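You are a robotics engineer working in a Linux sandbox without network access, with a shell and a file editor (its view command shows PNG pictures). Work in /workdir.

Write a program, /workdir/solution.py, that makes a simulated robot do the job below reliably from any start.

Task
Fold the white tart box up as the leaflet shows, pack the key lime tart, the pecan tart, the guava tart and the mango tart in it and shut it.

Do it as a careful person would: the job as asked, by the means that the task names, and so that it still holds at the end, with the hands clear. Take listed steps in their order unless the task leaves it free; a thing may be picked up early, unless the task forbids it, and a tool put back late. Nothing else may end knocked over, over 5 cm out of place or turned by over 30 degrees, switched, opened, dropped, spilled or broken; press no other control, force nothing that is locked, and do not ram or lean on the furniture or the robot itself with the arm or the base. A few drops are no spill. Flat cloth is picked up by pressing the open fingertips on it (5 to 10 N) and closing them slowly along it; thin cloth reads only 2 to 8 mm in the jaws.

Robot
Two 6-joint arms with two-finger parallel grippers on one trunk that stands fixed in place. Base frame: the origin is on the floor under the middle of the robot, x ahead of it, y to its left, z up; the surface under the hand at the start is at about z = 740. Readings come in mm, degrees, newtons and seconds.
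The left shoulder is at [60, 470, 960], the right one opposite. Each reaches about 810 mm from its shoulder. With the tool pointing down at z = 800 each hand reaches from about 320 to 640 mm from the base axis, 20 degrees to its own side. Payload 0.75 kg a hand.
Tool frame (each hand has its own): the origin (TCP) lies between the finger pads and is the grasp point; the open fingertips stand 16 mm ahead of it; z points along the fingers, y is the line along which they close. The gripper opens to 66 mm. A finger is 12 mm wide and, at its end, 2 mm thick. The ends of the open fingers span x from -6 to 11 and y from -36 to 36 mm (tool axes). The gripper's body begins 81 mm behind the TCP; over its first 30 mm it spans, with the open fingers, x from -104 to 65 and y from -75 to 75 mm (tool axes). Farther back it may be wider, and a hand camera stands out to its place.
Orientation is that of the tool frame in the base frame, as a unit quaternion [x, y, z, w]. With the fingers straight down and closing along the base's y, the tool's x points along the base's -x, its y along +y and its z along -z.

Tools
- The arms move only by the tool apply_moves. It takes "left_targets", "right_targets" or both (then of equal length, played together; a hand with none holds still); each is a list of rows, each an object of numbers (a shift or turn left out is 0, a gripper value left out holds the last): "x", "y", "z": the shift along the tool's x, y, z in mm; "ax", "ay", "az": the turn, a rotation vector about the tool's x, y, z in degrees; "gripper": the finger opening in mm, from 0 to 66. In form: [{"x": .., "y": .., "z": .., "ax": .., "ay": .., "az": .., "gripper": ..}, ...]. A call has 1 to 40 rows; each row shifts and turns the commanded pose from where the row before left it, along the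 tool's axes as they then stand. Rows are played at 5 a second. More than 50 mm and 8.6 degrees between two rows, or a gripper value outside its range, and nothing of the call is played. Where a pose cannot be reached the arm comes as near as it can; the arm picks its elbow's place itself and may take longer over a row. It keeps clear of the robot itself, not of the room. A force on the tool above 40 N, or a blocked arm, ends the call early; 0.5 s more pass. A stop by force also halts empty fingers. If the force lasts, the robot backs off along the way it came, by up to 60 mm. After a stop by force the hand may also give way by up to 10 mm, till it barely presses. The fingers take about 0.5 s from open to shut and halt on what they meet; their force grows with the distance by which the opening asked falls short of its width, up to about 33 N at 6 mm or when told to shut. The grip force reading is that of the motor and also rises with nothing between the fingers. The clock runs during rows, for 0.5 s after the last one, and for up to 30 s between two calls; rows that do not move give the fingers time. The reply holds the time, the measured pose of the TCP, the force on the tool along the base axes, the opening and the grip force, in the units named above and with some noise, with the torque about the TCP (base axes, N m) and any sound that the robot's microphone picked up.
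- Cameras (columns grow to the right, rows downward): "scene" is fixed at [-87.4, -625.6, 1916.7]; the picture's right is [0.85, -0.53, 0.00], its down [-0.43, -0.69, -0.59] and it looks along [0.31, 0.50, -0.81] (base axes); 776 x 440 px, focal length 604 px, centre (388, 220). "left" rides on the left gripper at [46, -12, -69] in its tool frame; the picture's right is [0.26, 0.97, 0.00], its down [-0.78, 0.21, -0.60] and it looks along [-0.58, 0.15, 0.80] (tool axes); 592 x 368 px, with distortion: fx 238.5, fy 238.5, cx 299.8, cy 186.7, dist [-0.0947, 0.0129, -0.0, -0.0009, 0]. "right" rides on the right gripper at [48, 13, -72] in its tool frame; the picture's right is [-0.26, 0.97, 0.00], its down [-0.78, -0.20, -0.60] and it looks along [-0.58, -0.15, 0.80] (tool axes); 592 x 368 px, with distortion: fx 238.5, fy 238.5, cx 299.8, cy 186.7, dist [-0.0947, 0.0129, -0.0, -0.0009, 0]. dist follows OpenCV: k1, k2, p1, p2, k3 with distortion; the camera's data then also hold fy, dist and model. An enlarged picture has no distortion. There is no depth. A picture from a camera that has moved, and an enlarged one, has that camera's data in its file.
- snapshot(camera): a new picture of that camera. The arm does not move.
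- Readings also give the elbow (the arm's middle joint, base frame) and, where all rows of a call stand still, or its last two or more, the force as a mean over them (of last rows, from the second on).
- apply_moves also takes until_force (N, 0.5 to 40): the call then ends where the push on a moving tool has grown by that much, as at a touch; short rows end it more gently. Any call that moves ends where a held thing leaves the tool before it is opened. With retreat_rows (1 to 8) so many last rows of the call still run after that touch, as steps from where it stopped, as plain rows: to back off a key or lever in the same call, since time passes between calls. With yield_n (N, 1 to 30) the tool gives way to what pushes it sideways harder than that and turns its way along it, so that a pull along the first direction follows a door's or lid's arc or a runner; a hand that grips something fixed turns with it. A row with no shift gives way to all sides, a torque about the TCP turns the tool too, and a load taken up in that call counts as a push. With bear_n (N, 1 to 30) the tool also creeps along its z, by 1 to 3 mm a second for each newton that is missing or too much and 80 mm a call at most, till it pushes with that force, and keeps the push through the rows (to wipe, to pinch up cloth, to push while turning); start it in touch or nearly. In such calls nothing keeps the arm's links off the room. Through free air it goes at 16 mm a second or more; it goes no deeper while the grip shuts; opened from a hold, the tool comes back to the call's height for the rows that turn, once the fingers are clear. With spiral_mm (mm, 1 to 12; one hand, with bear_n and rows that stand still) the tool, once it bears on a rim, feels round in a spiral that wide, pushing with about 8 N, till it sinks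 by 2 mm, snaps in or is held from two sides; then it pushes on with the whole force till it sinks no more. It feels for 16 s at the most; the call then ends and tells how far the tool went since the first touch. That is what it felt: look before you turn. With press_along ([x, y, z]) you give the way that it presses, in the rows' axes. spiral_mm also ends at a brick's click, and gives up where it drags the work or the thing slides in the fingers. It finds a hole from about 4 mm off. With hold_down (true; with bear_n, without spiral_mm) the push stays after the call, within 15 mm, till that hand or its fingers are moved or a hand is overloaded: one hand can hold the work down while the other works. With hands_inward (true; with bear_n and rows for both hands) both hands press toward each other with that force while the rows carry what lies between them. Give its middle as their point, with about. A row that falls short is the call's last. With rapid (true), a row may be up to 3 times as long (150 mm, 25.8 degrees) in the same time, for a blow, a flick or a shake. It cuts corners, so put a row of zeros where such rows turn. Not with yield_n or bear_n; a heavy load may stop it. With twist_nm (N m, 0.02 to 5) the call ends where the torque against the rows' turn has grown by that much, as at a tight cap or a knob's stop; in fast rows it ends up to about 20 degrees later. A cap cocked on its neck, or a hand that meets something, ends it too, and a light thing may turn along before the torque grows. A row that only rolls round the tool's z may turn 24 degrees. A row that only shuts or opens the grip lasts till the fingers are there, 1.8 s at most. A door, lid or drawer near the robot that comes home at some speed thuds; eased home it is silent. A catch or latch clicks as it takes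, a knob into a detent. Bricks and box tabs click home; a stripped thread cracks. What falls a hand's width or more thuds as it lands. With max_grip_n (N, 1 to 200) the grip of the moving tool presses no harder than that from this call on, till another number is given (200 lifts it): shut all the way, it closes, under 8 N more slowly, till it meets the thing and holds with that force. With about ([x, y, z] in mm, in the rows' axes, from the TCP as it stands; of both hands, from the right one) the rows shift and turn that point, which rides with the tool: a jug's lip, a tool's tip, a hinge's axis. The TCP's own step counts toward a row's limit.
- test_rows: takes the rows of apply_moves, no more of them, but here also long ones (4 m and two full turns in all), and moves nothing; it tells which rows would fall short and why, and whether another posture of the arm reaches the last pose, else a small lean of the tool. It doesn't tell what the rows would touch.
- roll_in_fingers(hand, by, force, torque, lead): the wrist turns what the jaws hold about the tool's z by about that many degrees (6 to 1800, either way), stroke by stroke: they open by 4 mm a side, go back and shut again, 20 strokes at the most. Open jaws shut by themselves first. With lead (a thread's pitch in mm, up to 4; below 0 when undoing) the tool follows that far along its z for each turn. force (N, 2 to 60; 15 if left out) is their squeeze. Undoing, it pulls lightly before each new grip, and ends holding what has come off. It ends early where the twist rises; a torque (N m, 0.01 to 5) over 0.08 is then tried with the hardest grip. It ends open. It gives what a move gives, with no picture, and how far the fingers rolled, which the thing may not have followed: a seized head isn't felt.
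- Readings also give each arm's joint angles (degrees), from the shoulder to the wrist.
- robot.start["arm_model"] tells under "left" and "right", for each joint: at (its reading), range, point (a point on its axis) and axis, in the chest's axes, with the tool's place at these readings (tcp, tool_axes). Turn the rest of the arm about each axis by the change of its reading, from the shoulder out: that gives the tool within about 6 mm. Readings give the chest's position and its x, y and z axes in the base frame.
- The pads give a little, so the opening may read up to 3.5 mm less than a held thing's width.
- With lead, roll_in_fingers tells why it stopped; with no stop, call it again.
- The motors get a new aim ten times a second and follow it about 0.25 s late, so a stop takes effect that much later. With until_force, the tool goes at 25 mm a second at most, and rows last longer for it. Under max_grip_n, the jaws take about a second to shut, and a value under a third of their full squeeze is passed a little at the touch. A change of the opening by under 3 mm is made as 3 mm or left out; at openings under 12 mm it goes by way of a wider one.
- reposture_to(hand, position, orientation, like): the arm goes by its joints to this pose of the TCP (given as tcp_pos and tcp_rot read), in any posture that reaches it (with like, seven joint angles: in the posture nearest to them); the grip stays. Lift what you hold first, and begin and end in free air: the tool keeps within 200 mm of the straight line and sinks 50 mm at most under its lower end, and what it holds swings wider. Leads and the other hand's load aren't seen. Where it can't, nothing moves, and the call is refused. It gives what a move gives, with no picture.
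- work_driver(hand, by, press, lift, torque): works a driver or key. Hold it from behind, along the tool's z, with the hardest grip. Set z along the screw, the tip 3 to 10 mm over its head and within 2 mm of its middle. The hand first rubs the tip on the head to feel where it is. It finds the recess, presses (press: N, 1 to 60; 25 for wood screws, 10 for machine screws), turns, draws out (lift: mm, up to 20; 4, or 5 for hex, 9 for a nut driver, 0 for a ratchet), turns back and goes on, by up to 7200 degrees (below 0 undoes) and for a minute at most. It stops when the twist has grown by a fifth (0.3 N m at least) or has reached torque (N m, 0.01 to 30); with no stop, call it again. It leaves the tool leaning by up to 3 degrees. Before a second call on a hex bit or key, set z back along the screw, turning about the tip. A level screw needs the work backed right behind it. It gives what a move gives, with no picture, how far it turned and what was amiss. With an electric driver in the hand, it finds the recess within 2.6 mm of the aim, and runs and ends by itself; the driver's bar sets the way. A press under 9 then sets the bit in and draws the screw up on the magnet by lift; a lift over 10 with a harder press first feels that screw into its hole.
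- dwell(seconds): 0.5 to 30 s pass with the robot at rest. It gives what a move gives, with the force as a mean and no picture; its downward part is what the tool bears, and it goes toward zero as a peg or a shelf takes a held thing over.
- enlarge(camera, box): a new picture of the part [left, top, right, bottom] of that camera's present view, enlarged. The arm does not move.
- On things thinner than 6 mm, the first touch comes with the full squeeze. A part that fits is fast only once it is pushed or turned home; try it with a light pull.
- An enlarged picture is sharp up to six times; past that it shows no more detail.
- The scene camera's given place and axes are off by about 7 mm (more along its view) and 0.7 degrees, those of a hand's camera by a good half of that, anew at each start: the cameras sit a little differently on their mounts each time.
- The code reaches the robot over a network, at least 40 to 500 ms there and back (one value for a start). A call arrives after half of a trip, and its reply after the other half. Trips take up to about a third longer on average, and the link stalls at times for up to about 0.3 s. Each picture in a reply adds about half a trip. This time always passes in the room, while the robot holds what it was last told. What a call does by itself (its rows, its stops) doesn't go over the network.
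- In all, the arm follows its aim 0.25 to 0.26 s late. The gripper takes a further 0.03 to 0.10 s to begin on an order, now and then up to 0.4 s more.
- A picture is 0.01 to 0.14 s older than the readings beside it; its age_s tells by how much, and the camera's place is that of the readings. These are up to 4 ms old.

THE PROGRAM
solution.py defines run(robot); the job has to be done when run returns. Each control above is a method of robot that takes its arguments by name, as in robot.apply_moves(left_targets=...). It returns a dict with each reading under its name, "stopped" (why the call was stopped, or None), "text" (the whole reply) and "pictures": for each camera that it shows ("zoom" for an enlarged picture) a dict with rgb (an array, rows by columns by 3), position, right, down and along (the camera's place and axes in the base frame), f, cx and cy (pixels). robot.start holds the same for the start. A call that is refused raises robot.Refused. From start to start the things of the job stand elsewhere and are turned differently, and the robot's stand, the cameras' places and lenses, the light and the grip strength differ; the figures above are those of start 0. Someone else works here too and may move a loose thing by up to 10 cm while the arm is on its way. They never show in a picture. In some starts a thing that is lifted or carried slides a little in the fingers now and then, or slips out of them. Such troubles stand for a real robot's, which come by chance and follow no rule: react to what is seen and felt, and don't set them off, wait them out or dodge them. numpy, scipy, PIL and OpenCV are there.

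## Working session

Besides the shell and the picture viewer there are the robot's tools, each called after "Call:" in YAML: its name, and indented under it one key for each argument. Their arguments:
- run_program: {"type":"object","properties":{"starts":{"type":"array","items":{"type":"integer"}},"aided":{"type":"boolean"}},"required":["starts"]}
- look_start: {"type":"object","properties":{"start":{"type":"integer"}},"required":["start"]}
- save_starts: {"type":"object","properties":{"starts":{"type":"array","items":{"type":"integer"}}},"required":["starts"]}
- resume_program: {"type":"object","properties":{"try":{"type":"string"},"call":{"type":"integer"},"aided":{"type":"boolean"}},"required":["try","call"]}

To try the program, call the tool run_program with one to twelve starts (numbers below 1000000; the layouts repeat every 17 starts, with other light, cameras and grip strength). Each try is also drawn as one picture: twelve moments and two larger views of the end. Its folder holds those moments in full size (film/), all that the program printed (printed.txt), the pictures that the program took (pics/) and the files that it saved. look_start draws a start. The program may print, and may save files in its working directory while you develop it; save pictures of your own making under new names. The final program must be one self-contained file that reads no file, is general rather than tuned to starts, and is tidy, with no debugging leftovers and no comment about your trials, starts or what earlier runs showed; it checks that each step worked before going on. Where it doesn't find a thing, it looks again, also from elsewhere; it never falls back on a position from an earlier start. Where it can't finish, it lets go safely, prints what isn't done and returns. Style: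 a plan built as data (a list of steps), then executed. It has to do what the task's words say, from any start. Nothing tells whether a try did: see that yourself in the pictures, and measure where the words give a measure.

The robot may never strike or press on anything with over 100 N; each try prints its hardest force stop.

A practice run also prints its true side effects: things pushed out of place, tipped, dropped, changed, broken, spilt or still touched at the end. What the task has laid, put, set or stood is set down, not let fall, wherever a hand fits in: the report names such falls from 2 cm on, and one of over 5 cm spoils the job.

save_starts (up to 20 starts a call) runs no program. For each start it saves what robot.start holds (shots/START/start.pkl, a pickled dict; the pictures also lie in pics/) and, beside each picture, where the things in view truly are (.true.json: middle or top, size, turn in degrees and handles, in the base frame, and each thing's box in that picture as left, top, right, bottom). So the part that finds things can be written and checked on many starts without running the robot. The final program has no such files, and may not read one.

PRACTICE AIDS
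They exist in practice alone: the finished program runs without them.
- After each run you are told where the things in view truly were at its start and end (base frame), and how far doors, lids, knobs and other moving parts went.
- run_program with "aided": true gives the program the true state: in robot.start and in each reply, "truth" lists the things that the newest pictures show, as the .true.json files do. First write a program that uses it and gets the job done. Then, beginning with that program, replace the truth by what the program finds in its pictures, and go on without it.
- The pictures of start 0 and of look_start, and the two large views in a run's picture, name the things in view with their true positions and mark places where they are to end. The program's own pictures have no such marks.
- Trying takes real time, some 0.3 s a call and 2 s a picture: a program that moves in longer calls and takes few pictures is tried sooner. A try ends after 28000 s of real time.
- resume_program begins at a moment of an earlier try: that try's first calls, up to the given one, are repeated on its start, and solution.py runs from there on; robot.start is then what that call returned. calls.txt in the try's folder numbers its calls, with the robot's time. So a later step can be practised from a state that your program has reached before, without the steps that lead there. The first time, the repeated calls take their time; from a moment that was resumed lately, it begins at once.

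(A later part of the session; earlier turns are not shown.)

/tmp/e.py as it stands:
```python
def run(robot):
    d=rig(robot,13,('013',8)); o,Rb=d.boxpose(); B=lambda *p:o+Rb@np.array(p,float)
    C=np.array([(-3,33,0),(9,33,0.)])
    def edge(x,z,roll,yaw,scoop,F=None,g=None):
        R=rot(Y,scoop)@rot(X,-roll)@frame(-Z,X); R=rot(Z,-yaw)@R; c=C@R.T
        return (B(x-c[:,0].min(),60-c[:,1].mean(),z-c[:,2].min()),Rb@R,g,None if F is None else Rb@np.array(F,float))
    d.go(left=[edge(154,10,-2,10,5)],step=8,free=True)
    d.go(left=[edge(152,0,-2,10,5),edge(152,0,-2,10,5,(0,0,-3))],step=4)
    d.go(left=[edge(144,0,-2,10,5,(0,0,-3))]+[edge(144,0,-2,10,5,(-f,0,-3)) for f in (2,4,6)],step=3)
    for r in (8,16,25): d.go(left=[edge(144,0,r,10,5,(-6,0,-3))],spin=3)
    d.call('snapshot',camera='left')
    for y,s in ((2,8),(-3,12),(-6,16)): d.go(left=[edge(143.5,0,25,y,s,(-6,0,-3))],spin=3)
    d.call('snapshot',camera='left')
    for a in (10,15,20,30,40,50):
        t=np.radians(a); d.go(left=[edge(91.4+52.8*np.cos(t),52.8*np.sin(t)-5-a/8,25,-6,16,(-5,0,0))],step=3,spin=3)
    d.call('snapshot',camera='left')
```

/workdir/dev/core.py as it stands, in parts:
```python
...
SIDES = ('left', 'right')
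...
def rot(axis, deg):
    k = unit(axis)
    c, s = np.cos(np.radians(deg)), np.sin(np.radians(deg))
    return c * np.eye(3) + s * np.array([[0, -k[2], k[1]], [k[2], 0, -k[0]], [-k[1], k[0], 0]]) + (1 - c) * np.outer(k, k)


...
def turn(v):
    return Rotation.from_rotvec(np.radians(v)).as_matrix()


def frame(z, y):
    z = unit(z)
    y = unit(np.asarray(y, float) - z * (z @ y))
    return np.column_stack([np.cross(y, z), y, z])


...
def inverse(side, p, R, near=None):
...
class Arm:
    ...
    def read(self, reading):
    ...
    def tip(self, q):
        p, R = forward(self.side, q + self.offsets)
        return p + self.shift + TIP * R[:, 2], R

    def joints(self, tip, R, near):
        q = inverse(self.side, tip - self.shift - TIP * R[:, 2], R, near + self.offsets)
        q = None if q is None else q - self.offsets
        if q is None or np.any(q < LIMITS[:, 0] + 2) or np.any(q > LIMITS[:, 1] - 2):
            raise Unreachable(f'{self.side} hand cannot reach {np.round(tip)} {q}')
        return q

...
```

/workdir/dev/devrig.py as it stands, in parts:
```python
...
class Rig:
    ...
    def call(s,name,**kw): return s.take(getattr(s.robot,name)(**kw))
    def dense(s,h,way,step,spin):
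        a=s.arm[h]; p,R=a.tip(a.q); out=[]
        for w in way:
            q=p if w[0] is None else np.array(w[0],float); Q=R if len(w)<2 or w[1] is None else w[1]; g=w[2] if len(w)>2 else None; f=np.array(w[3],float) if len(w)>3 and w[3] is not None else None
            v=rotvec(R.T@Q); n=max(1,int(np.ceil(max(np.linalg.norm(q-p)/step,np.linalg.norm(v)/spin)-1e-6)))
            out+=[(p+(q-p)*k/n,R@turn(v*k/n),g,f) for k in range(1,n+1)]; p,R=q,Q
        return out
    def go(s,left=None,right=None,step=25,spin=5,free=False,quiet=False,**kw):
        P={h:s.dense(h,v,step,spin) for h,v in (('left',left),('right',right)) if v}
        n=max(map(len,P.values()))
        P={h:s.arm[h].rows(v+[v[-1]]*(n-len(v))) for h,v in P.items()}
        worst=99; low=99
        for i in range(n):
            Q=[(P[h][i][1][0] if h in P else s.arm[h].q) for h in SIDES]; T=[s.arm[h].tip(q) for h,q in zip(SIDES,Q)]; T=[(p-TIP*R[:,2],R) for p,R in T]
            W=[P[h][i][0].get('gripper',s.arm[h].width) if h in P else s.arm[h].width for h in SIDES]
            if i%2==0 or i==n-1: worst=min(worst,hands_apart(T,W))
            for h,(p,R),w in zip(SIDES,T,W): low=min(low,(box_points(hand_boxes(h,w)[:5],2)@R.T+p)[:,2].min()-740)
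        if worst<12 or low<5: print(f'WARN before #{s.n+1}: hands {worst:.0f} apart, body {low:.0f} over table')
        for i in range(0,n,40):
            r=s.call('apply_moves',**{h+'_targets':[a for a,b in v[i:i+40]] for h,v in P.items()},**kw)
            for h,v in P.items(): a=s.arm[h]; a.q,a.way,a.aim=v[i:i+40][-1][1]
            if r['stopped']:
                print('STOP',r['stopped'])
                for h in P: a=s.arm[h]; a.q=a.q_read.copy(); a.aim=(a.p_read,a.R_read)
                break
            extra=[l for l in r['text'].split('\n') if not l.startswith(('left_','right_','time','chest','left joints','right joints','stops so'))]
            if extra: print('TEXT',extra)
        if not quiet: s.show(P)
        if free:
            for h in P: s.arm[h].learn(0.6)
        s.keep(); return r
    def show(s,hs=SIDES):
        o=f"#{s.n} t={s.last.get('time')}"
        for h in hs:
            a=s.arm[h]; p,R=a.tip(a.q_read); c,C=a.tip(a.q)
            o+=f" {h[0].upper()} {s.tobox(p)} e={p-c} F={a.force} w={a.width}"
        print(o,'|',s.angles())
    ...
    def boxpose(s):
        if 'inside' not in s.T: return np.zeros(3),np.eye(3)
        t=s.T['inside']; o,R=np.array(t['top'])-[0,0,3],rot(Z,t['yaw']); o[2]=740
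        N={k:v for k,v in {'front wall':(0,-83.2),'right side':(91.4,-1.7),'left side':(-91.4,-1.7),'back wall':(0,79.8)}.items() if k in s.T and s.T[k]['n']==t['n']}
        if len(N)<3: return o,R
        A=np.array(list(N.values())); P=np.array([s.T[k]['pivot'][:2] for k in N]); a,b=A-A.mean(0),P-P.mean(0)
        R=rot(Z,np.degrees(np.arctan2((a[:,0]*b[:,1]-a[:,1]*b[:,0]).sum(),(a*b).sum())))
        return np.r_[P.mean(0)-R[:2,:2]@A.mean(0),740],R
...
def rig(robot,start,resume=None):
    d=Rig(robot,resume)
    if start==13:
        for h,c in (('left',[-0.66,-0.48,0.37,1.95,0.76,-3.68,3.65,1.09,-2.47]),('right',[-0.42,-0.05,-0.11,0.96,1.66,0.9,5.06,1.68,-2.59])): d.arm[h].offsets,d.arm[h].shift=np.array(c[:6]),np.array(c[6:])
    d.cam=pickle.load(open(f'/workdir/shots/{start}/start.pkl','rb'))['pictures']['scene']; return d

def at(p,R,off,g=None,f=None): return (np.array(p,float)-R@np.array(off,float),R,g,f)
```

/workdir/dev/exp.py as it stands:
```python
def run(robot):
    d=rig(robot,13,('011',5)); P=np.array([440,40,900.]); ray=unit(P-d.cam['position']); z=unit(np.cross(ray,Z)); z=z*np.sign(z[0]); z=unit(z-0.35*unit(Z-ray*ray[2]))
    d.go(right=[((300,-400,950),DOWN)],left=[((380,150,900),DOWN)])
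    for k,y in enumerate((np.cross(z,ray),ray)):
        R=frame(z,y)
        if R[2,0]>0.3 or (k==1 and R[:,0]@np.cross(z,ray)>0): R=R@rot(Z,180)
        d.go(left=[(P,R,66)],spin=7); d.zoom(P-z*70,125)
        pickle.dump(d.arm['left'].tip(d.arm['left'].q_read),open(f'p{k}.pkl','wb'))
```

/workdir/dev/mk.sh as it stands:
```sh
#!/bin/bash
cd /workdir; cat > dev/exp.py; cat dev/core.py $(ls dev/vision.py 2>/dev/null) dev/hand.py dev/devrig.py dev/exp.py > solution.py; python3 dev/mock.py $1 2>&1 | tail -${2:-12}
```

```bash
cd /workdir; sed -i 's#dev/devrig.py dev/exp.py#dev/devrig.py dev/steps.py dev/exp.py#' dev/mk.sh
cat > dev/steps.py <<'E'

def cs(a): return np.cos(np.radians(a)),np.sin(np.radians(a))
class Bx:
    def __init__(s,d): s.o,s.R=d.boxpose()
    def P(s,*p): return s.o+s.R@np.array(p,float)
    def V(s,*v): return s.R@np.array(v,float)
    def T(s,lean,y):
        a=np.hypot(*lean); return s.R@frame(np.r_[np.array(lean)/max(a,1e-9)*cs(a)[1],-cs(a)[0]],np.array(y,float))
def up(d,h,dz):
    p,R=d.arm[h].tip(d.arm[h].q); return (p+[0,0,dz],R)
def hold(d,h,x,y,R=None,force=14,above=90):
    b=Bx(d); R=R if R is not None else (b.T((0,35),(-1,0,0)) if h=='right' else b.T((0,-30),(1,0,0)))
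    c=min([(-3,0,0),(9,0,0)],key=lambda c:(R@c)[2])
    d.go(**{h:[at(b.P(x,y,above),R,c,66),at(b.P(x,y,14),R,c)]},free=True,quiet=True)
    d.go(**{h:[at(b.P(x,y,3),R,c)]+[at(b.P(x,y,3),R,c,None,(0,0,-f)) for f in (force/2,force)]},step=5)
def side(d,s,y0=60,top=140,first=True):
    b=Bx(d); C=np.array([(-3,33*s,0),(9,33*s,0.)])
    def edge(x,z,roll,yaw,scoop,F=None,g=None):
        R=rot(Z,-s*yaw)@rot(Y,s*scoop)@rot(X,-roll)@frame(-Z,X); c=C@R.T
        return (b.P(s*(x-(s*c[:,0]).min()),y0-c[:,1].mean(),z-c[:,2].min()),b.R@R,g,None if F is None else b.V(s*F[0],F[1],F[2]))
    d.go(left=[edge(154,70,-2,10,5,None,66),edge(154,10,-2,10,5)],free=True)
    d.go(left=[edge(152,0,-2,10,5),edge(152,0,-2,10,5,(0,0,-3))],step=4)
    d.go(left=[edge(144,0,-2,10,5,(0,0,-3))]+[edge(144,0,-2,10,5,(-f,0,-3)) for f in (2,4,6)],step=3)
    d.go(left=[edge(144,0,25,10,5,(-6,0,-3))],spin=3)
    d.go(left=[edge(143.5,0,25,y,k,(-6,0,-3)) for y,k in ((2,8),(-3,12),(-6,16))],spin=3)
    def arc(a,f=4):
        c,n=cs(a); u=np.array([c,n]); N=np.array([n,-c]); ov=min(5+a/8,13)
        p=[91.4,1.5]+1.5*N+(52.8*u-ov*np.array(cs(74)) if a<74 else (52.8-ov)*u)
        F=-f*(N if a>74 else np.array(cs(-16)))
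        return edge(p[0],max(p[1],0),25,-6,16,(F[0],0,F[1]))
    d.go(left=[arc(a) for a in (10,15,20,30)],step=3)
    d.go(left=[arc(a) for a in range(40,91,10)],step=6)
    d.go(left=[arc(a) for a in range(100,top+1,10)],step=6)
    d.call('dwell',seconds=4); d.show(['left'])
    d.go(left=[arc(a,1) for a in range(top-10,69,-10)],step=8)
    d.go(left=[edge(120,75,25,-6,16)])
E
dev/mk.sh <<'E'
def run(robot):
    d=rig(robot,13,('011',5)); d.show()
    hold(d,'right',-12,-20)
    side(d,1)
    d.go(right=[up(d,'right',15)],quiet=True); hold(d,'right',12,-20,above=15)
    side(d,-1)
    d.call('snapshot',camera='left')
E
```

```text
  File "/workdir/solution.py", line 440, in run
    d.go(right=[up(d,'right',15)],quiet=True); hold(d,'right',12,-20,above=15)
    ~~~~^^^^^^^^^^^^^^^^^^^^^^^^^^^^^^^^^^^^^
  File "/workdir/solution.py", line 352, in go
    r=s.call('apply_moves',**{h+'_targets':[a for a,b in v[i:i+40]] for h,v in P.items()},**kw)
  File "/workdir/solution.py", line 332, in call
    def call(s,name,**kw): return s.take(getattr(s.robot,name)(**kw))
                                         ~~~~~~~~~~~~~~~~~~~~~^^^^^^
  File "/workdir/dev/mock.py", line 28, in apply_moves
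    assert np.linalg.norm(d)<=50 and np.linalg.norm(v)<=8.6,(h,d,v)
           ^^^^^^^^^^^^^^^^^^^^^^^^^^^^^^^^^^^^^^^^^^^^^^^^
AssertionError: ('right', array([-52.9, -10.7, -51.7]), array([ 2.3, -4.9, -0.7]))
```

```bash
cd /workdir; python3 - <<'E'
s=open('dev/devrig.py').read()
s=s.replace("a=s.arm[h]; p,R=a.tip(a.q); out=[]","a=s.arm[h]; p,R=a.tip(a.q); out=[]; f0=getattr(a,'push',np.zeros(3))")
s=s.replace("if len(w)>3 and w[3] is not None else None","if len(w)>3 and w[3] is not None else np.zeros(3)")
s=s.replace("np.linalg.norm(v)/spin)-1e-6)))","np.linalg.norm(v)/spin,np.linalg.norm(f-f0)/4)-1e-6)))")
s=s.replace("R@turn(v*k/n),g,f) for k in range(1,n+1)]; p,R=q,Q\n        return out","R@turn(v*k/n),g,f0+(f-f0)*k/n) for k in range(1,n+1)]; p,R,f0=q,Q,f\n        a.push=f0\n        return out")
s=s.replace("a.aim=(a.p_read,a.R_read)","a.aim=(a.p_read,a.R_read); a.push=np.zeros(3)")
open('dev/devrig.py','w').write(s)
E
cp dev/exp.py /tmp/e.py; dev/mk.sh < /tmp/e.py
```

```text
WARN before #6: hands 3 apart, body 42 over table
WARN before #7: hands 3 apart, body 31 over table
WARN before #8: hands -3 apart, body 31 over table
WARN before #22: hands 6 apart, body 31 over table
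mock ok 63 s
```

```bash
cd /workdir; dev/mk.sh <<'E'
def run(robot):
    d=rig(robot,13,('011',5)); d.show(); b=Bx(d)
    d.go(left=[(b.P(110,70,100),b.T((-5,-5),(1,0,0)))],free=True)
    hold(d,'right',-12,-30)
    side(d,1)
    d.go(right=[up(d,'right',15)],quiet=True); hold(d,'right',12,-30,above=15)
    side(d,-1)
    d.call('snapshot',camera='left')
E
```

```text
WARN before #23: hands 7 apart, body 31 over table
mock ok 64 s
```

Call:
resume_program:
  try: "011_start13"
  call: 5
  aided: true

```text
start 13: the program ran to its end; ended at 88 s after 29 calls; force stops 0; side effects: tart box is still touched; picture: runs/026_start13/film.png
truly, at the start (base frame, mm): white tart box middle [410.0, 72.0, 741.0], turned -7.0 degrees; key lime tart middle [544.0, -239.0, 754.0], turned 113.0 degrees; white tart box inside top [410.0, 74.0, 743.0], turned -7.0 degrees; pecan tart middle [511.0, -164.0, 754.0], turned 138.0 degrees; guava tart middle [469.0, -272.0, 754.0], turned 163.0 degrees; mango tart middle [436.0, -196.0, 754.0], turned -172.0 degrees; small baking tin middle [490.0, -218.0, 744.0], turned 113.0 degrees; white tart box left side middle [292.0, 87.0, 741.0], turned to 0.0 degrees (shut 90.0, open 0.0); white tart box left front ear middle [279.0, -20.0, 741.0], turned to -0.0 degrees (shut 90.0, open 0.0); white tart box left back ear middle [306.0, 194.0, 741.0], turned to 0.0 degrees (shut 90.0, open 0.0); white tart box inner wall middle [389.0, -94.0, 741.0], turned to -0.0 degrees (shut 90.0, open 0.0); white tart box front wall middle [396.0, -35.0, 741.0], turned to -0.0 degrees (shut 90.0, open 0.0); white tart box wall top middle [392.0, -65.0, 741.0], turned to -0.0 degrees (shut 90.0, open 0.0); white tart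 box back wall middle [423.0, 180.0, 741.0], turned to -0.0 degrees (shut 90.0, open 0.0); white tart box left lid wing middle [330.0, 299.0, 741.0], turned to 0.0 degrees (shut 90.0, open 0.0); white tart box right front ear middle [513.0, -49.0, 741.0], turned to -0.0 degrees (shut 90.0, open 0.0)
truly, at the end (base frame, mm): white tart box middle [375.0, 92.0, 741.0], turned -4.0 degrees; white tart box inside top [375.0, 94.0, 743.0], turned -4.0 degrees; pecan tart middle [511.0, -164.0, 754.0], turned 138.0 degrees; mango tart middle [436.0, -196.0, 754.0], turned -172.0 degrees; white tart box front wall middle [367.0, -16.0, 741.0], turned to 0.0 degrees (shut 90.0, open 0.0); white tart box right side middle [472.0, 84.0, 768.0], turned to 77.5 degrees (shut 90.0, open 0.0); white tart box wall top middle [364.0, -46.0, 742.0], turned to -0.0 degrees (shut 90.0, open 0.0); white tart box right front ear middle [464.0, -23.0, 767.0], turned to -0.3 degrees (shut 90.0, open 0.0); white tart box left back ear middle [266.0, 208.0, 742.0], turned to 0.0 degrees (shut 90.0, open 0.0); white tart box left side middle [257.0, 101.0, 742.0], turned to 0.0 degrees (shut 90.0, open 0.0); white tart box inner wall middle [362.0, -75.0, 742.0], turned to -0.0 degrees (shut 90.0, open 0.0); white tart box back wall middle [383.0, 200.0, 741.0], turned to 0.0 degrees (shut 90.0, open 0.0); white tart box left front ear middle [249.0, -6.0, 742.0], turned to 0.0 degrees (shut 90.0, open 0.0); white tart box right back ear middle [480.0, 192.0, 767.0], turned to -0.3 degrees (shut 90.0, open 0.0); white tart box left lid wing middle [284.0, 314.0, 742.0], turned to 0.0 degrees (shut 90.0, open 0.0); white tart box lid middle [391.0, 302.0, 741.0], turned to -0.0 degrees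 (shut 90.0, open 0.0)
truly, parts that move: white tart box left side turns from 90 (shut) to 0 (open) degrees: 0 at the start, 0 to 0 on the way, 0 at the end; white tart box left front ear turns from 90 (shut) to 0 (open) degrees: -0 at the start, -0 to -0 on the way, 0 at the end; white tart box left back ear turns from 90 (shut) to 0 (open) degrees: 0 at the start, 0 to 0 on the way, 0 at the end; white tart box inner wall turns from 90 (shut) to 0 (open) degrees: -0 at the start, -0 to -0 on the way, -0 at the end; white tart box front wall turns from 90 (shut) to 0 (open) degrees: -0 at the start, -0 to -0 on the way, 0 at the end; white tart box wall top turns from 90 (shut) to 0 (open) degrees: -0 at the start, -0 to -0 on the way, -0 at the end; white tart box back wall turns from 90 (shut) to 0 (open) degrees: -0 at the start, -0 to -0 on the way, 0 at the end; white tart box left lid wing turns from 90 (shut) to 0 (open) degrees: 0 at the start, 0 to 0 on the way, 0 at the end
4.7
#14 t=37.3 L [110.5  53.1  28.8] e=[ 2.6  1.8 -2.1] F=[17.6 -5.3 -6.5] w=65.9 | box 376,94,0 -4 t0 rs=21.7
#15 t=40.7 L [67.5 50.7 55.4] e=[ 1.3 -0.7  1.4] F=[13.5 -3.9 -2. ] w=65.9 | box 376,94,0 -4 t0 rs=84.3
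#16 t=43.7 L [36.  50.9 42.3] e=[ 0.8 -1.   1.4] F=[ 9.9 -4.1  1. ] w=65.9 | box 376,94,0 -4 t0 rs=134.2
#17 t=48.6 L [35.6 51.  42.4] e=[ 0.5 -0.8  1.4] F=[ 9.8 -4.3 -0.7] w=65.9 | box 376,94,0 -4 t0 rfe=-0.3 rbe=-0.3 rs=134.3
#18 t=50.9 L [79.1 50.3 50.8] e=[-1.4 -0.6 -0.1] F=[-9.8  4.5  1.4] w=65.9 | box 376,94,0 -4 t0 rfe=-0.4 rbe=-0.3 rs=77.5
#19 t=52.2 L [92.9 51.7 86.4] e=[-0.2  0.8 -1.3] F=[-1.8  1.2 -4. ] w=65.9 | box 376,94,0 -4 t0 rfe=-0.4 rbe=-0.3 rs=77.5
#22 t=57.7 R [ 13.3 -24.4   6.1] e=[ 1.2 -1.6 -2. ] F=[-2.9 -5.5 21.2] w=65.9 | box 375,91,0 -4 t0 rfe=-0.4 rbe=-0.3 rs=77.5
WARN before #23: hands 7 apart, body 31 over table
TEXT ["left hand out of reach, approached as far as the arm can: row 12 (row 12: the arm would meet the robot's body; short by 5.0 mm and 0.0 degrees)"]
#23 t=61.1 L [-121.    61.5   18. ] e=[ 1.1 -1.4  5. ] F=[ 1.  -2.   2.5] w=65.9 | box 375,91,0 -4 t0 rfe=-0.4 rs=77.5
TEXT ["left hand out of reach, approached as far as the arm can: row 1 (row 1: the arm would meet the robot's body; short by 4.0 mm and 0.0 degrees)"]
#24 t=62.3 L [-121.4   61.9   15.2] e=[-1.3 -0.8 12.2] F=[1.  0.1 2.2] w=65.9 | box 375,91,0 -4 t0 rfe=-0.4 rs=77.5
#25 t=64.4 L [-111.1   67.6   14.4] e=[ 1.7  4.5 11.4] F=[-2.9  3.5  2. ] w=65.9 | box 375,91,0 -4 t0 rfe=-0.4 rs=77.5
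#26 t=67.4 L [-110.4   67.6   18.9] e=[ 2.3  4.2 12.2] F=[ 3.9 -4.3 -2.6] w=65.9 | box 375,91,0 -4 t0 rfe=-0.4 rs=77.5
#27 t=69.8 L [-111.8   56.7   25.2] e=[ 2.6  2.7 12.4] F=[ 5.  -5.5 -4.1] w=65.9 | box 375,92,0 -4 t0 rfe=-0.4 rs=77.5
#28 t=72.6 L [-102.7   57.    44.4] e=[ 3.6  3.  13.4] F=[-0.9 -0.3 -1.9] w=65.9 | box 375,92,0 -4 t0 rfe=-0.3 rs=77.5
#29 t=76.0 L [-61.2  57.5  67.9] e=[ 2.6  3.6 13.8] F=[-5.   4.4  1.6] w=65.9 | box 375,92,0 -4 t0 rfe=-0.3 rbe=-0.3 rs=77.5
#30 t=79.0 L [-34.5  58.7  50.1] e=[-1.6  5.3  9.2] F=[-5.2  4.4  3.3] w=65.9 | box 375,92,0 -4 t0 rfe=-0.3 rbe=-0.3 rs=77.5
#31 t=83.9 L [-32.5  58.2  50.2] e=[0.4 4.6 9.2] F=[-4.2  3.   2.8] w=65.9 | box 375,92,0 -4 t0 rfe=-0.3 rbe=-0.3 rs=77.5
#32 t=86.2 L [-77.9  55.7  64.3] e=[ 0.2  2.  13.4] F=[ 4.6 -5.6 -3.1] w=65.9 | box 375,92,0 -4 t0 rfe=-0.3 rbe=-0.3 rs=77.5
#33 t=87.6 L [-91.3  53.5  99.6] e=[-0.7 -0.2 11.9] F=[ 5.3 -6.2 -4.1] w=65.9 | box 375,92,0 -4 t0 rfe=-0.3 rbe=-0.3 rs=77.5
```

```bash
cd /workdir; cat >> dev/steps.py <<'E'
def ang(d,name): return d.T[name]['now']
def carry(d,h,s,to,yaw,y0=50):
    b=Bx(d); a=min(ang(d,'right side' if s>0 else 'left side')+4,90); c,n=cs(a)
    R=b.T((-s*(90-a),0),(1,0,0)); P=lambda r:b.P(s*(91.4+r*c),y0,1.5+r*n)
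    d.go(**{h:[(P(90),R,50),(P(32),R)]},free=True,quiet=True)
    d.go(**{h:[(None,None,0)]*4},quiet=True)
    Q=rot(Z,yaw)@b.R.T; p=np.r_[to,740]+Q@(P(32)-b.o)
    d.go(**{h:[(p,Q@R)]},step=12,spin=3)
    d.go(**{h:[(None,None,40)]*3+[(p-60*(Q@R)[:,2],None)]})
def ear(d,h,s,e,top=142,r=38,z=33):
    """e=+1 back ear, -1 front ear"""
    b=Bx(d); a=min(ang(d,'right side' if s>0 else 'left side')+4,90); c,n=cs(a)
    u=np.array([s*c,0,n]); H=np.array([s*91.4,76.4 if e>0 else -80,1.5]); inward=np.array([-s*n,0,c])
    def pose(t,height=z,g=None,lean=0):
        ct,st=cs(t); rad=e*Y*ct+inward*st
        R=np.column_stack([rad,np.cross(-u,rad),-u])
        return (b.P(*(H+u*height+rad*r))-3*b.R@rad,b.R@R,g)
    d.go(**{h:[pose(0,90,30),pose(0)]},free=True,spin=7)
    d.go(**{h:[pose(0,z,0)]*4},quiet=True,max_grip_n=15)
    for ts in ((10,20,30,40,50),(60,70,80,90,100),(110,120,130,top)): d.go(**{h:[pose(t) for t in ts]},spin=6)
    d.call('dwell',seconds=4); d.show([h])
    d.go(**{h:[pose(t) for t in range(top-10,84,-10)]},spin=7)
    d.go(**{h:[pose(85,z,20)]*3+[pose(85,90)]})
E
dev/mk.sh <<'E'
def run(robot):
    d=rig(robot,13,('026',19)); d.show(); b=Bx(d)
    d.go(right=[up(d,'right',15),(b.P(-10,-100,60),None)],quiet=True)
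    carry(d,'left',1,(403,100),0)
    d.call('snapshot',camera='scene'); b=Bx(d)
    d.go(left=[(b.P(-100,90,100),b.T((5,-5),(1,0,0)))],free=True)
    hold(d,'right',12,-30,above=60)
    side(d,-1,top=146)
    d.go(right=[up(d,'right',60)],quiet=True)
    d.call('snapshot',camera='scene')
E
```

```text
mock ok 41 s
```

Call:
resume_program:
  try: "026_start13"
  call: 19
  aided: true

```text
start 13: the program ran to its end; ended at 102 s after 22 calls; force stops 0; side effects: none; picture: runs/027_start13/film.png
truly, at the start (base frame, mm): white tart box middle [410.0, 72.0, 741.0], turned -7.0 degrees; key lime tart middle [544.0, -239.0, 754.0], turned 113.0 degrees; white tart box inside top [410.0, 74.0, 743.0], turned -7.0 degrees; pecan tart middle [511.0, -164.0, 754.0], turned 138.0 degrees; guava tart middle [469.0, -272.0, 754.0], turned 163.0 degrees; mango tart middle [436.0, -196.0, 754.0], turned -172.0 degrees; small baking tin middle [490.0, -218.0, 744.0], turned 113.0 degrees; white tart box left side middle [292.0, 87.0, 741.0], turned to 0.0 degrees (shut 90.0, open 0.0); white tart box left front ear middle [279.0, -20.0, 741.0], turned to -0.0 degrees (shut 90.0, open 0.0); white tart box left back ear middle [306.0, 194.0, 741.0], turned to 0.0 degrees (shut 90.0, open 0.0); white tart box inner wall middle [389.0, -94.0, 741.0], turned to -0.0 degrees (shut 90.0, open 0.0); white tart box front wall middle [396.0, -35.0, 741.0], turned to -0.0 degrees (shut 90.0, open 0.0); white tart box wall top middle [392.0, -65.0, 741.0], turned to -0.0 degrees (shut 90.0, open 0.0); white tart box back wall middle [423.0, 180.0, 741.0], turned to -0.0 degrees (shut 90.0, open 0.0); white tart box left lid wing middle [330.0, 299.0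, 741.0], turned to 0.0 degrees (shut 90.0, open 0.0); white tart box right front ear middle [513.0, -49.0, 741.0], turned to -0.0 degrees (shut 90.0, open 0.0)
truly, at the end (base frame, mm): white tart box middle [403.0, 94.0, 741.0], turned -2.0 degrees; white tart box inside top [403.0, 96.0, 743.0], turned -2.0 degrees; pecan tart middle [511.0, -164.0, 754.0], turned 138.0 degrees; guava tart middle [469.0, -272.0, 754.0], turned 163.0 degrees; mango tart middle [436.0, -196.0, 754.0], turned -172.0 degrees; white tart box left back ear middle [309.0, 205.0, 767.0], turned to 0.0 degrees (shut 90.0, open 0.0); white tart box left side middle [305.0, 98.0, 767.0], turned to 76.0 degrees (shut 90.0, open 0.0); white tart box right side middle [501.0, 91.0, 768.0], turned to 77.3 degrees (shut 90.0, open 0.0); white tart box front wall middle [400.0, -14.0, 742.0], turned to 0.0 degrees (shut 90.0, open 0.0); white tart box right front ear middle [497.0, -16.0, 767.0], turned to -0.3 degrees (shut 90.0, open 0.0); white tart box wall top middle [399.0, -44.0, 742.0], turned to 0.0 degrees (shut 90.0, open 0.0); white tart box back wall middle [407.0, 203.0, 741.0], turned to 0.0 degrees (shut 90.0, open 0.0); white tart box left front ear middle [302.0, -10.0, 767.0], turned to 0.0 degrees (shut 90.0, open 0.0); white tart box inner wall middle [398.0, -73.0, 742.0], turned to 0.0 degrees (shut 90.0, open 0.0); white tart box right back ear middle [504.0, 199.0, 767.0], turned to -0.3 degrees (shut 90.0, open 0.0); white tart box left lid wing middle [303.0, 312.0, 742.0], turned to 0.0 degrees (shut 90.0, open 0.0)
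truly, parts that move: white tart box left side turns from 90 (shut) to 0 (open) degrees: 0 at the start, 0 to 132.3 on the way, 76 at the end; white tart box left front ear turns from 90 (shut) to 0 (open) degrees: -0 at the start, -0 to -0 on the way, 0 at the end; white tart box left back ear turns from 90 (shut) to 0 (open) degrees: 0 at the start, 0 to 0 on the way, 0 at the end; white tart box inner wall turns from 90 (shut) to 0 (open) degrees: -0 at the start, -0 to -0 on the way, 0 at the end; white tart box front wall turns from 90 (shut) to 0 (open) degrees: -0 at the start, -0 to -0 on the way, 0 at the end; white tart box wall top turns from 90 (shut) to 0 (open) degrees: -0 at the start, -0 to -0 on the way, 0 at the end; white tart box back wall turns from 90 (shut) to 0 (open) degrees: -0 at the start, -0.1 to -0 on the way, 0 at the end; white tart box left lid wing turns from 90 (shut) to 0 (open) degrees: 0 at the start, 0 to 0 on the way, 0 at the end
#19 t=52.2 L [92.9 51.6 86.6] e=[-0.2  0.7 -1.1] F=[-2.1  0.2 -5.1] w=65.9 R [-11.6 -23.1   6. ] e=[-1.   1.4 -2.2] F=[-1.8 -3.3 20.6] w=65.9 | box 376,94,0 -4 t0 rfe=-0.4 rbe=-0.3 rs=77.5
#23 t=60.8 L [97.2 49.  31.5] e=[-0.7 -0.2 -1.6] F=[-12.6   6.6   1. ] w=1.8 | box 402,99,1 0 t0 rfe=-0.4 rbe=-0.3 rs=80.9
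#24 t=63.1 L [106.3  48.8  89.4] e=[-0.1 -0.7 -3.1] F=[-2.4  0.6 -4. ] w=39.8 | box 402,99,1 0 t0 rfe=-0.4 rbe=-0.3 rs=77.6
#26 t=66.3 L [-99.3  89.7  98.9] e=[ 0.7 -0.3 -1.1] F=[ 5.  -5.2 -2. ] w=39.8 | box 402,99,1 0 t0 rfe=-0.4 rs=77.6
#28 t=70.8 R [ 14.3 -22.6   6.2] e=[ 2.3 -0.  -2. ] F=[-0.6 -1.1 19. ] w=65.9 | box 402,99,0 0 t0 rfe=-0.4 rbe=-0.3 rs=77.5
#29 t=72.9 L [-121.8   62.5   12.9] e=[ 0.4 -0.3 -0.1] F=[ 1.  -1.4  3.1] w=65.8 | box 402,99,0 0 t0 rfe=-0.4 rs=77.5
#30 t=74.6 L [-120.    63.9    2.7] e=[ 0.2  1.2 -0.3] F=[-4.2  4.6  8.9] w=65.9 | box 402,99,0 0 t0 rfe=-0.4 rs=77.5
#31 t=76.7 L [-111.8   64.4    2.4] e=[ 0.4  1.7 -0.6] F=[-8.   3.3  7.9] w=65.9 | box 402,99,0 0 t0 rfe=-0.4 rs=77.5
#32 t=79.4 L [-110.8   62.7    6.3] e=[ 1.3  0.3 -0.3] F=[-1.8 -3.9 -3.6] w=65.9 | box 402,99,0 0 t0 ls=4.2 rfe=-0.4 rs=77.5
#33 t=81.9 L [-112.6   54.8   12.7] e=[ 2.   1.3 -0. ] F=[-2.3 -2.3 -1.4] w=65.9 | box 402,99,0 0 t0 ls=4.2 rfe=-0.3 rs=77.5
#34 t=84.7 L [-109.9   55.8   26.6] e=[-2.7  2.4 -4.4] F=[-7.6  0.1 -2.8] w=65.9 | box 403,99,0 0 t0 ls=19.5 rfe=-0.3 rs=77.5
#35 t=88.0 L [-69.7  53.   54.8] e=[1.1 0.1 0.8] F=[-9.6  3.9  3.3] w=65.9 | box 408,97,0 -1 t0 ls=79.8 rfe=-0.3 rbe=-0.3 rs=77.3
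#36 t=90.9 L [-40.5  54.7  39.9] e=[-0.7  0.9 -1.1] F=[-6.6  2.5  5.7] w=65.9 | box 408,97,0 -1 t0 ls=130.1 rfe=-0.3 rbe=-0.3 rs=77.3
#37 t=95.8 L [-39.4  54.7  39.4] e=[ 0.4  0.9 -1.6] F=[-6.5  2.7  5.1] w=65.9 | box 408,97,0 -2 t0 ls=132.3 rfe=-0.3 rbe=-0.3 rs=77.3
#38 t=98.1 L [-78.2  53.   53.3] e=[2.1 0.4 0.8] F=[ 5.6 -4.8 -3.4] w=65.8 | box 408,97,0 -2 t0 ls=76.1 rfe=-0.3 rbe=-0.3 rs=77.3
#39 t=99.5 L [-95.8  52.5  86.9] e=[ 2.1  0.5 -0.8] F=[ 4.8 -5.4 -4.1] w=65.8 | box 408,97,0 -2 t0 ls=76.0 rfe=-0.3 rbe=-0.3 rs=77.3
```

```bash
cd /workdir; cat > /tmp/t.py <<'E'
exec(open('/workdir/dev/chk.py').read().split("if __name__")[0])
np.set_printoptions(precision=0,suppress=True)
for h in SIDES:
  for s in (1,-1):
    for e in (1,-1):
      for flip in (1,-1):
        out=[];q=None
        for t in range(0,143,10):
            ct,st=np.cos(np.radians(t)),np.sin(np.radians(t)); rad=e*Y*ct-s*X*st
            R=frame(-Z,np.cross(-Z,flip*rad)); tip=np.array([330+s*93,120+(76 if e>0 else -80),773])+38*rad
            q=inverse(h,tip-16*R[:,2],R,q)
            if q is None: break
            out.append(q)
        if q is None: print(h,s,e,flip,'no');continue
        o=np.array(out); print(h,s,e,'cam out' if flip>0 else 'D405 out','q6',o[0,5].round(),o[-1,5].round(),'q2max',o[:,1].max().round())
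E
python3 /tmp/t.py
```

```text
left 1 1 cam out q6 -57.0 92.0 q2max 34.0
left 1 1 D405 out q6 123.0 272.0 q2max 34.0
left 1 -1 cam out q6 142.0 -0.0 q2max 64.0
left 1 -1 D405 out q6 -38.0 -180.0 q2max 64.0
left -1 1 cam out q6 -37.0 -174.0 q2max 22.0
left -1 1 D405 out q6 143.0 6.0 q2max 22.0
left -1 -1 cam out q6 159.0 293.0 q2max 42.0
left -1 -1 D405 out q6 -21.0 113.0 q2max 42.0
right 1 1 1 no
right 1 1 -1 no
right 1 -1 1 no
right 1 -1 -1 no
right -1 1 1 no
right -1 1 -1 no
right -1 -1 cam out q6 -21.0 -160.0 q2max 58.0
right -1 -1 D405 out q6 159.0 20.0 q2max 58.0
```

```bash
cd /workdir; python3 - <<'E'
s=open('dev/steps.py').read()
s=s.replace("def ear(d,h,s,e,top=142,r=38,z=33):","def ear(d,h,s,e,top=142,r=38,z=33,flip=1):")
s=s.replace("R=np.column_stack([rad,np.cross(-u,rad),-u])","R=np.column_stack([flip*rad,np.cross(-u,flip*rad),-u])").replace("-3*b.R@rad,b.R@R,g)","-3*flip*b.R@rad,b.R@R,g)")
s=s.replace("for a in range(100,top+1,10)]","for a in (100,110,120,130,top)]")
s=s.replace("def dense","def dense")
s+='''
def swing(d,h,tip,R,q6=None):
    """to a pose by joint interpolation, so that the wrist's roll goes the way that stays in range"""
    a=d.arm[h]; q=a.joints(np.array(tip,float),R,np.r_[a.q[:5],0])
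    n=int(max(np.abs(q-a.q).max()/6,np.linalg.norm(a.tip(q)[0]-a.tip(a.q)[0])/25))+1
    d.go(**{h:[a.tip(a.q+(q-a.q)*k/n) for k in range(1,n+1)]},step=45,spin=8,quiet=True)
'''
s=s.replace("    d.go(**{h:[pose(0,90,30),pose(0)]},free=True,spin=7)","    swing(d,h,*pose(0,95)[:2]); d.go(**{h:[pose(0,90,30),pose(0)]},free=True,spin=7)")
open('dev/steps.py','w').write(s)
E
dev/mk.sh <<'E'
def run(robot):
    d=rig(robot,13,('027',41)); d.show(); b=Bx(d)
    d.go(right=[(b.P(-10,-170,60),None)],quiet=True)
    carry(d,'left',1,(330,120),0)
    d.call('snapshot',camera='scene'); b=Bx(d)
    hold(d,'right',-45,-170,above=60,force=12)
    ear(d,'left',1,1)
    ear(d,'left',-1,1,flip=-1)
    ear(d,'left',1,-1)
    d.call('snapshot',camera='scene')
E
```

```text
  File "/workdir/solution.py", line 474, in run
    ear(d,'left',1,-1)
    ~~~^^^^^^^^^^^^^^^
  File "/workdir/solution.py", line 454, in ear
    swing(d,h,*pose(0,95)[:2]); d.go(**{h:[pose(0,90,30),pose(0)]},free=True,spin=7)
    ~~~~~^^^^^^^^^^^^^^^^^^^^^
  File "/workdir/solution.py", line 463, in swing
    a=d.arm[h]; q=a.joints(np.array(tip,float),R,np.r_[a.q[:5],0])
                  ~~~~~~~~^^^^^^^^^^^^^^^^^^^^^^^^^^^^^^^^^^^^^^^^
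  File "/workdir/solution.py", line 147, in joints
    raise Unreachable(f'{self.side} hand cannot reach {np.round(tip)} {q}')
<run_path>.Unreachable: left hand cannot reach [506. -22. 835.] None
```

```bash
cd /workdir; python3 - <<'E'
s=open('dev/steps.py').read()
s=s.replace("    d.go(**{h:[(p,Q@R)]},step=12,spin=3)\n","    d.go(**{h:[(p,Q@R)]},step=12,spin=3)\n    if type(d.robot).__name__=='Mock': d.boxpose=lambda:(np.r_[to,740.],rot(Z,yaw))\n")
open('dev/steps.py','w').write(s)
E
cp dev/exp.py /tmp/e.py; dev/mk.sh < /tmp/e.py
```

```text
  File "/workdir/solution.py", line 475, in run
    ear(d,'left',1,-1)
    ~~~^^^^^^^^^^^^^^^
  File "/workdir/solution.py", line 455, in ear
    swing(d,h,*pose(0,95)[:2]); d.go(**{h:[pose(0,90,30),pose(0)]},free=True,spin=7)
    ~~~~~^^^^^^^^^^^^^^^^^^^^^
  File "/workdir/solution.py", line 464, in swing
    a=d.arm[h]; q=a.joints(np.array(tip,float),R,np.r_[a.q[:5],0])
                  ~~~~~~~~^^^^^^^^^^^^^^^^^^^^^^^^^^^^^^^^^^^^^^^^
  File "/workdir/solution.py", line 147, in joints
    raise Unreachable(f'{self.side} hand cannot reach {np.round(tip)} {q}')
<run_path>.Unreachable: left hand cannot reach [436.   5. 835.] None
```

```bash
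cd /workdir; python3 - <<'E'
s=open('dev/steps.py').read()
s=s.replace("z=33,flip=1):","z=33,flip=1,lean=0):").replace("""    b=Bx(d); a=min(ang(d,'right side' if s>0 else 'left side')+4,90); c,n=cs(a)
    u=""","""    b=Bx(d); c,n=cs(87)
    u=""").replace("def pose(t,height=z,g=None,lean=0):","def pose(t,height=z,g=None):")
s=s.replace("R=np.column_stack([flip*rad,np.cross(-u,flip*rad),-u])","R=frame(-u*cs(lean)[0]+rad*cs(lean)[1],np.cross(-u,flip*rad))")
s=s.replace("pose(0,95)","pose(0,75)").replace("pose(0,90,30)","pose(0,72,36)").replace("pose(85,90)","pose(85,75)")
open('dev/steps.py','w').write(s)
E
sed -i "s/ear(d,'left',1,-1)/ear(d,'left',1,-1,lean=15)/" /tmp/e.py; dev/mk.sh < /tmp/e.py
```

```text
mock ok 73 s
```

Call:
resume_program:
  try: "027_start13"
  call: 41
  aided: true

```text
start 13: the program ran to its end; ended at 196 s after 36 calls; force stops 0; side effects: tart box inner is still touched; picture: runs/028_start13/film.png
truly, at the start (base frame, mm): white tart box middle [410.0, 72.0, 741.0], turned -7.0 degrees; key lime tart middle [544.0, -239.0, 754.0], turned 113.0 degrees; white tart box inside top [410.0, 74.0, 743.0], turned -7.0 degrees; pecan tart middle [511.0, -164.0, 754.0], turned 138.0 degrees; guava tart middle [469.0, -272.0, 754.0], turned 163.0 degrees; mango tart middle [436.0, -196.0, 754.0], turned -172.0 degrees; small baking tin middle [490.0, -218.0, 744.0], turned 113.0 degrees; white tart box left side middle [292.0, 87.0, 741.0], turned to 0.0 degrees (shut 90.0, open 0.0); white tart box left front ear middle [279.0, -20.0, 741.0], turned to -0.0 degrees (shut 90.0, open 0.0); white tart box left back ear middle [306.0, 194.0, 741.0], turned to 0.0 degrees (shut 90.0, open 0.0); white tart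 box inner wall middle [389.0, -94.0, 741.0], turned to -0.0 degrees (shut 90.0, open 0.0); white tart box front wall middle [396.0, -35.0, 741.0], turned to -0.0 degrees (shut 90.0, open 0.0); white tart box wall top middle [392.0, -65.0, 741.0], turned to -0.0 degrees (shut 90.0, open 0.0); white tart box back wall middle [423.0, 180.0, 741.0], turned to -0.0 degrees (shut 90.0, open 0.0); white tart box left lid wing middle [330.0, 299.0, 741.0], turned to 0.0 degrees (shut 90.0, open 0.0); white tart box right front ear middle [513.0, -49.0, 741.0], turned to -0.0 degrees (shut 90.0, open 0.0)
truly, at the end (base frame, mm): white tart box middle [328.0, 120.0, 742.0], turned 1.0 degrees; key lime tart middle [544.0, -239.0, 754.0], turned 113.0 degrees; white tart box inside top [328.0, 121.0, 743.0], turned 1.0 degrees; pecan tart middle [511.0, -164.0, 754.0], turned 138.0 degrees; guava tart middle [469.0, -272.0, 754.0], turned 163.0 degrees; mango tart middle [436.0, -196.0, 754.0], turned -172.0 degrees; white tart box inner wall middle [333.0, -48.0, 741.0], turned to 0.3 degrees (shut 90.0, open 0.0); white tart box right front ear middle [399.0, 38.0, 774.0], turned to 80.2 degrees (shut 90.0, open 0.0); white tart box wall top middle [332.0, -19.0, 741.0], turned to 0.1 degrees (shut 90.0, open 0.0); white tart box front wall middle [331.0, 11.0, 742.0], turned to -0.4 degrees (shut 90.0, open 0.0); white tart box left front ear middle [233.0, 10.0, 768.0], turned to 0.0 degrees (shut 90.0, open 0.0); white tart box right side middle [425.0, 122.0, 768.0], turned to 78.0 degrees (shut 90.0, open 0.0); white tart box right back ear middle [395.0, 203.0, 774.0], turned to 82.6 degrees (shut 90.0, open 0.0); white tart box left side middle [231.0, 117.0,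 768.0], turned to 76.2 degrees (shut 90.0, open 0.0); white tart box back wall middle [326.0, 228.0, 742.0], turned to -0.0 degrees (shut 90.0, open 0.0); white tart box left back ear middle [257.0, 200.0, 774.0], turned to 82.1 degrees (shut 90.0, open 0.0)
truly, parts that move: white tart box left side turns from 90 (shut) to 0 (open) degrees: 0 at the start, 0 to 132.3 on the way, 76.2 at the end; white tart box left front ear turns from 90 (shut) to 0 (open) degrees: -0 at the start, -0 to -0 on the way, 0 at the end; white tart box left back ear turns from 90 (shut) to 0 (open) degrees: 0 at the start, 0 to 141.8 on the way, 82.1 at the end; white tart box inner wall turns from 90 (shut) to 0 (open) degrees: -0 at the start, -0 to 1.7 on the way, 0.3 at the end; white tart box front wall turns from 90 (shut) to 0 (open) degrees: -0 at the start, -3.1 to 0.2 on the way, -0.4 at the end; white tart box wall top turns from 90 (shut) to 0 (open) degrees: -0 at the start, -0.2 to 0.9 on the way, 0.1 at the end; white tart box back wall turns from 90 (shut) to 0 (open) degrees: -0 at the start, -0.6 to 0.2 on the way, -0 at the end; white tart box left lid wing turns from 90 (shut) to 0 (open) degrees: 0 at the start, 0 to 0 on the way, 0 at the end
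ls=75.7 rfe=-0.3 rbe=141.7 rs=87.3
#56 t=137.4 L [72.2 48.8 34.5] e=[ 0.   1.1 -1.1] F=[-4.3  6.2  2.3] w=2.1 | box 331,118,1 1 t0 ls=75.7 bw=-0.3 rfe=-0.3 rbe=142.5 rs=87.2
#57 t=140.4 L [58.9 74.5 34.9] e=[ 0.6  0.1 -1.4] F=[ 8.5 -6.1 -4.3] w=2.1 | box 331,118,1 0 t0 rfe=-0.3 rbe=92.9 rs=87.0
#58 t=142.8 L [59.1 79.4 75.3] e=[-1.5  0.7 -2.9] F=[-1.6  0.8 -5.2] w=20.2 | box 331,118,1 0 t0 rfe=-0.3 rbe=82.7 rs=77.7
#60 t=149.3 L [-92.6 117.4  34.8] e=[ 0.4 -0.2  0.3] F=[ 0.2 -2.3  3.3] w=36.1 | box 331,118,1 0 t0 ls=75.7 rfe=-0.3
#62 t=154.0 L [-61.6 104.2  34.1] e=[ 0.   1.3 -2. ] F=[-2.4  5.7  1.4] w=2.1 | box 331,118,1 1 t0 ls=86.8 lbe=49.1 bw=-0.3 rbe=82.7
#63 t=156.8 L [-51.3  69.9  34.6] e=[ 0.7  0.6 -1.9] F=[-2.   4.2  0.8] w=2.1 | box 331,118,1 1 t0 ls=86.7 lbe=99.0 rfe=-0.3 rbe=82.7
#64 t=159.4 L [-66.8  43.8  34.2] e=[ 0.6 -0.4 -1.6] F=[-3.3  5.6  3.6] w=2.1 | box 331,118,1 1 t0 ls=86.5 lbe=141.2 rfe=-0.3 rbe=82.7 rs=77.7
#65 t=164.2 L [-67.   43.5  34.1] e=[ 0.5 -0.7 -1.7] F=[-2.5  4.7  2.1] w=2.1 | box 331,118,1 1 t0 ls=86.7 lbe=141.8 rfe=-0.3 rbe=82.7 rs=77.7
#66 t=167.2 L [-50.8  74.6  34.9] e=[ 0.6 -0.3 -1.7] F=[ 4.9 -5.4 -4.2] w=2.1 | box 331,118,1 1 t0 ls=86.6 lbe=92.4 bw=-0.3 rbe=82.7
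#67 t=169.3 L [-53.8  78.3  76.3] e=[-0.1 -1.7 -2.2] F=[ 0.3  0.9 -5.2] w=20.2 | box 331,118,1 1 t0 ls=76.3 lbe=82.2 rfe=-0.3 rbe=82.7
#69 t=174.3 L [  92.9 -116.5   33.4] e=[-0.4 -1.9 -1.1] F=[ 2.  -3.   2.9] w=36.1 | box 331,118,1 1 t0 ls=76.3 rfe=-0.3 rbe=82.7 rs=77.7
#71 t=179.1 L [  67.1 -102.4   32.2] e=[ 0.5  0.4 -3.7] F=[-8.6  9.2 -0.2] w=2.1 | box 330,118,2 1 t1 ls=76.2 lbe=82.2 iw=1.7 fw=-3.1 wt=0.9 rfe=49.8 rbe=82.7 rs=86.6
#72 t=182.1 L [ 60.1 -74.1  32.6] e=[ 0.2  0.9 -3.7] F=[-1.7  3.   0.9] w=2.1 | box 329,119,2 1 t1 ls=76.2 lbe=82.2 iw=1.6 fw=-3.0 wt=0.9 rfe=100.0 rbe=82.7 rs=85.9
#73 t=185.1 L [ 73.8 -54.4  32.8] e=[ 0.3 -0.4 -2.8] F=[  7.7 -11.1  -2.7] w=2.9 | box 329,119,1 1 t0 ls=76.2 lbe=82.2 iw=0.7 fw=-1.9 wt=0.8 rfe=137.6 rbe=82.7 rs=80.9
#74 t=189.9 L [ 74.  -54.7  33.4] e=[ 0.2 -0.2 -2.2] F=[ 0.7 -1.2 -2.7] w=3.1 | box 328,120,2 1 t0 ls=76.2 lbe=82.2 iw=1.3 fw=-2.3 wt=0.8 bw=-0.3 rfe=137.8 rbe=82.7 rs=80.8
#75 t=192.8 L [ 61.2 -79.2  32.8] e=[ 1.1  1.5 -3.5] F=[ 12.3 -13.5  -3.7] w=2.2 | box 328,120,2 1 t0 ls=76.2 lbe=82.2 iw=0.4 fw=-0.4 wt=0.4 bw=-0.6 rfe=92.1 rbe=82.6 rs=83.5
#76 t=195.1 L [ 62.1 -86.1  74.5] e=[-0.2 -1.1 -3.7] F=[-1.   2.4 -3.9] w=20.2 | box 328,120,1 1 t0 ls=76.2 lbe=82.1 iw=0.3 fw=-0.4 rfe=80.2 rbe=82.6 rs=78.0
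```

```bash
cd /workdir; cat >> dev/steps.py <<'E'
def front_lift(d):
    b=Bx(d); c=(3,-33,0)
    def f(y,z,lean,F=None,g=None): return at(b.P(0,y,z),b.T((0,lean),(0,1,0)),c,g,None if F is None else b.V(0,*F))
    swing(d,'right',*f(-203,75,5)[:2])
    d.go(right=[f(-203,60,5,None,66),f(-203,10,5)],free=True,quiet=True)
    d.go(right=[f(-203,0,5),f(-203,0,5,(0,-2)),f(-193,0,5,(0,-2)),f(-192,0,5,(4,-1))],step=3)
    d.go(right=[f(-192,6,5,(4,0)),f(-192,12,5,(4,0))],step=2)
    d.go(right=[f(-192,9,5,(3,0)),f(-200,7,5)],step=2)
    d.go(right=[f(-205,10,38)],step=10,free=True,quiet=True)
    d.go(right=[f(-205,0,38),f(-205,0,38,(0,-2)),f(-175,0,38,(0,-1))],step=4)
    def arc(a,r=80): c,n=cs(a); return f(-83.2-r*c-2*n,r*n,42)
    d.go(right=[arc(a) for a in (15,25,35,45)],step=8)
    d.go(right=[arc(a) for a in (55,65,75,85)],step=8)
    d.go(right=[arc(a) for a in (95,100)],step=8)
    d.call('dwell',seconds=3); d.show(['right'])
    d.go(right=[arc(a) for a in (85,70,55,45)]+[f(-200,60,42)],step=12)
E
dev/mk.sh <<'E'
def run(robot):
    d=rig(robot,13,('028',77)); d.show(); b=Bx(d)
    d.go(left=[(b.P(40,120,100),b.T((0,-5),(0,1,0)))],right=[up(d,'right',20),(b.P(-90,-150,80),b.T((0,5),(-1,0,0)))],quiet=True)
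    swing(d,'left',b.P(0,130,90),b.T((0,-20),(1,0,0)))
    hold(d,'left',0,125,R=b.T((0,-20),(1,0,0)),above=60,force=12)
    ear(d,'right',-1,-1,top=141)
    d.go(right=[(b.P(-40,-150,90),None)],left=[up(d,'left',90)],quiet=True)
    d.call('snapshot',camera='scene'); b=Bx(d)
    R=b.T((0,-25),(0,1,0)); swing(d,'left',b.P(0,30,80),R)
    d.go(left=[(b.P(0,30,60),R,0),(b.P(0,30,14),R)],free=True,quiet=True)
    d.go(left=[(b.P(0,30,4),R),(b.P(0,30,4),R,None,(0,0,-14))],step=5)
    front_lift(d)
    d.call('snapshot',camera='right')
E
```

```text
mock ok 68 s
```

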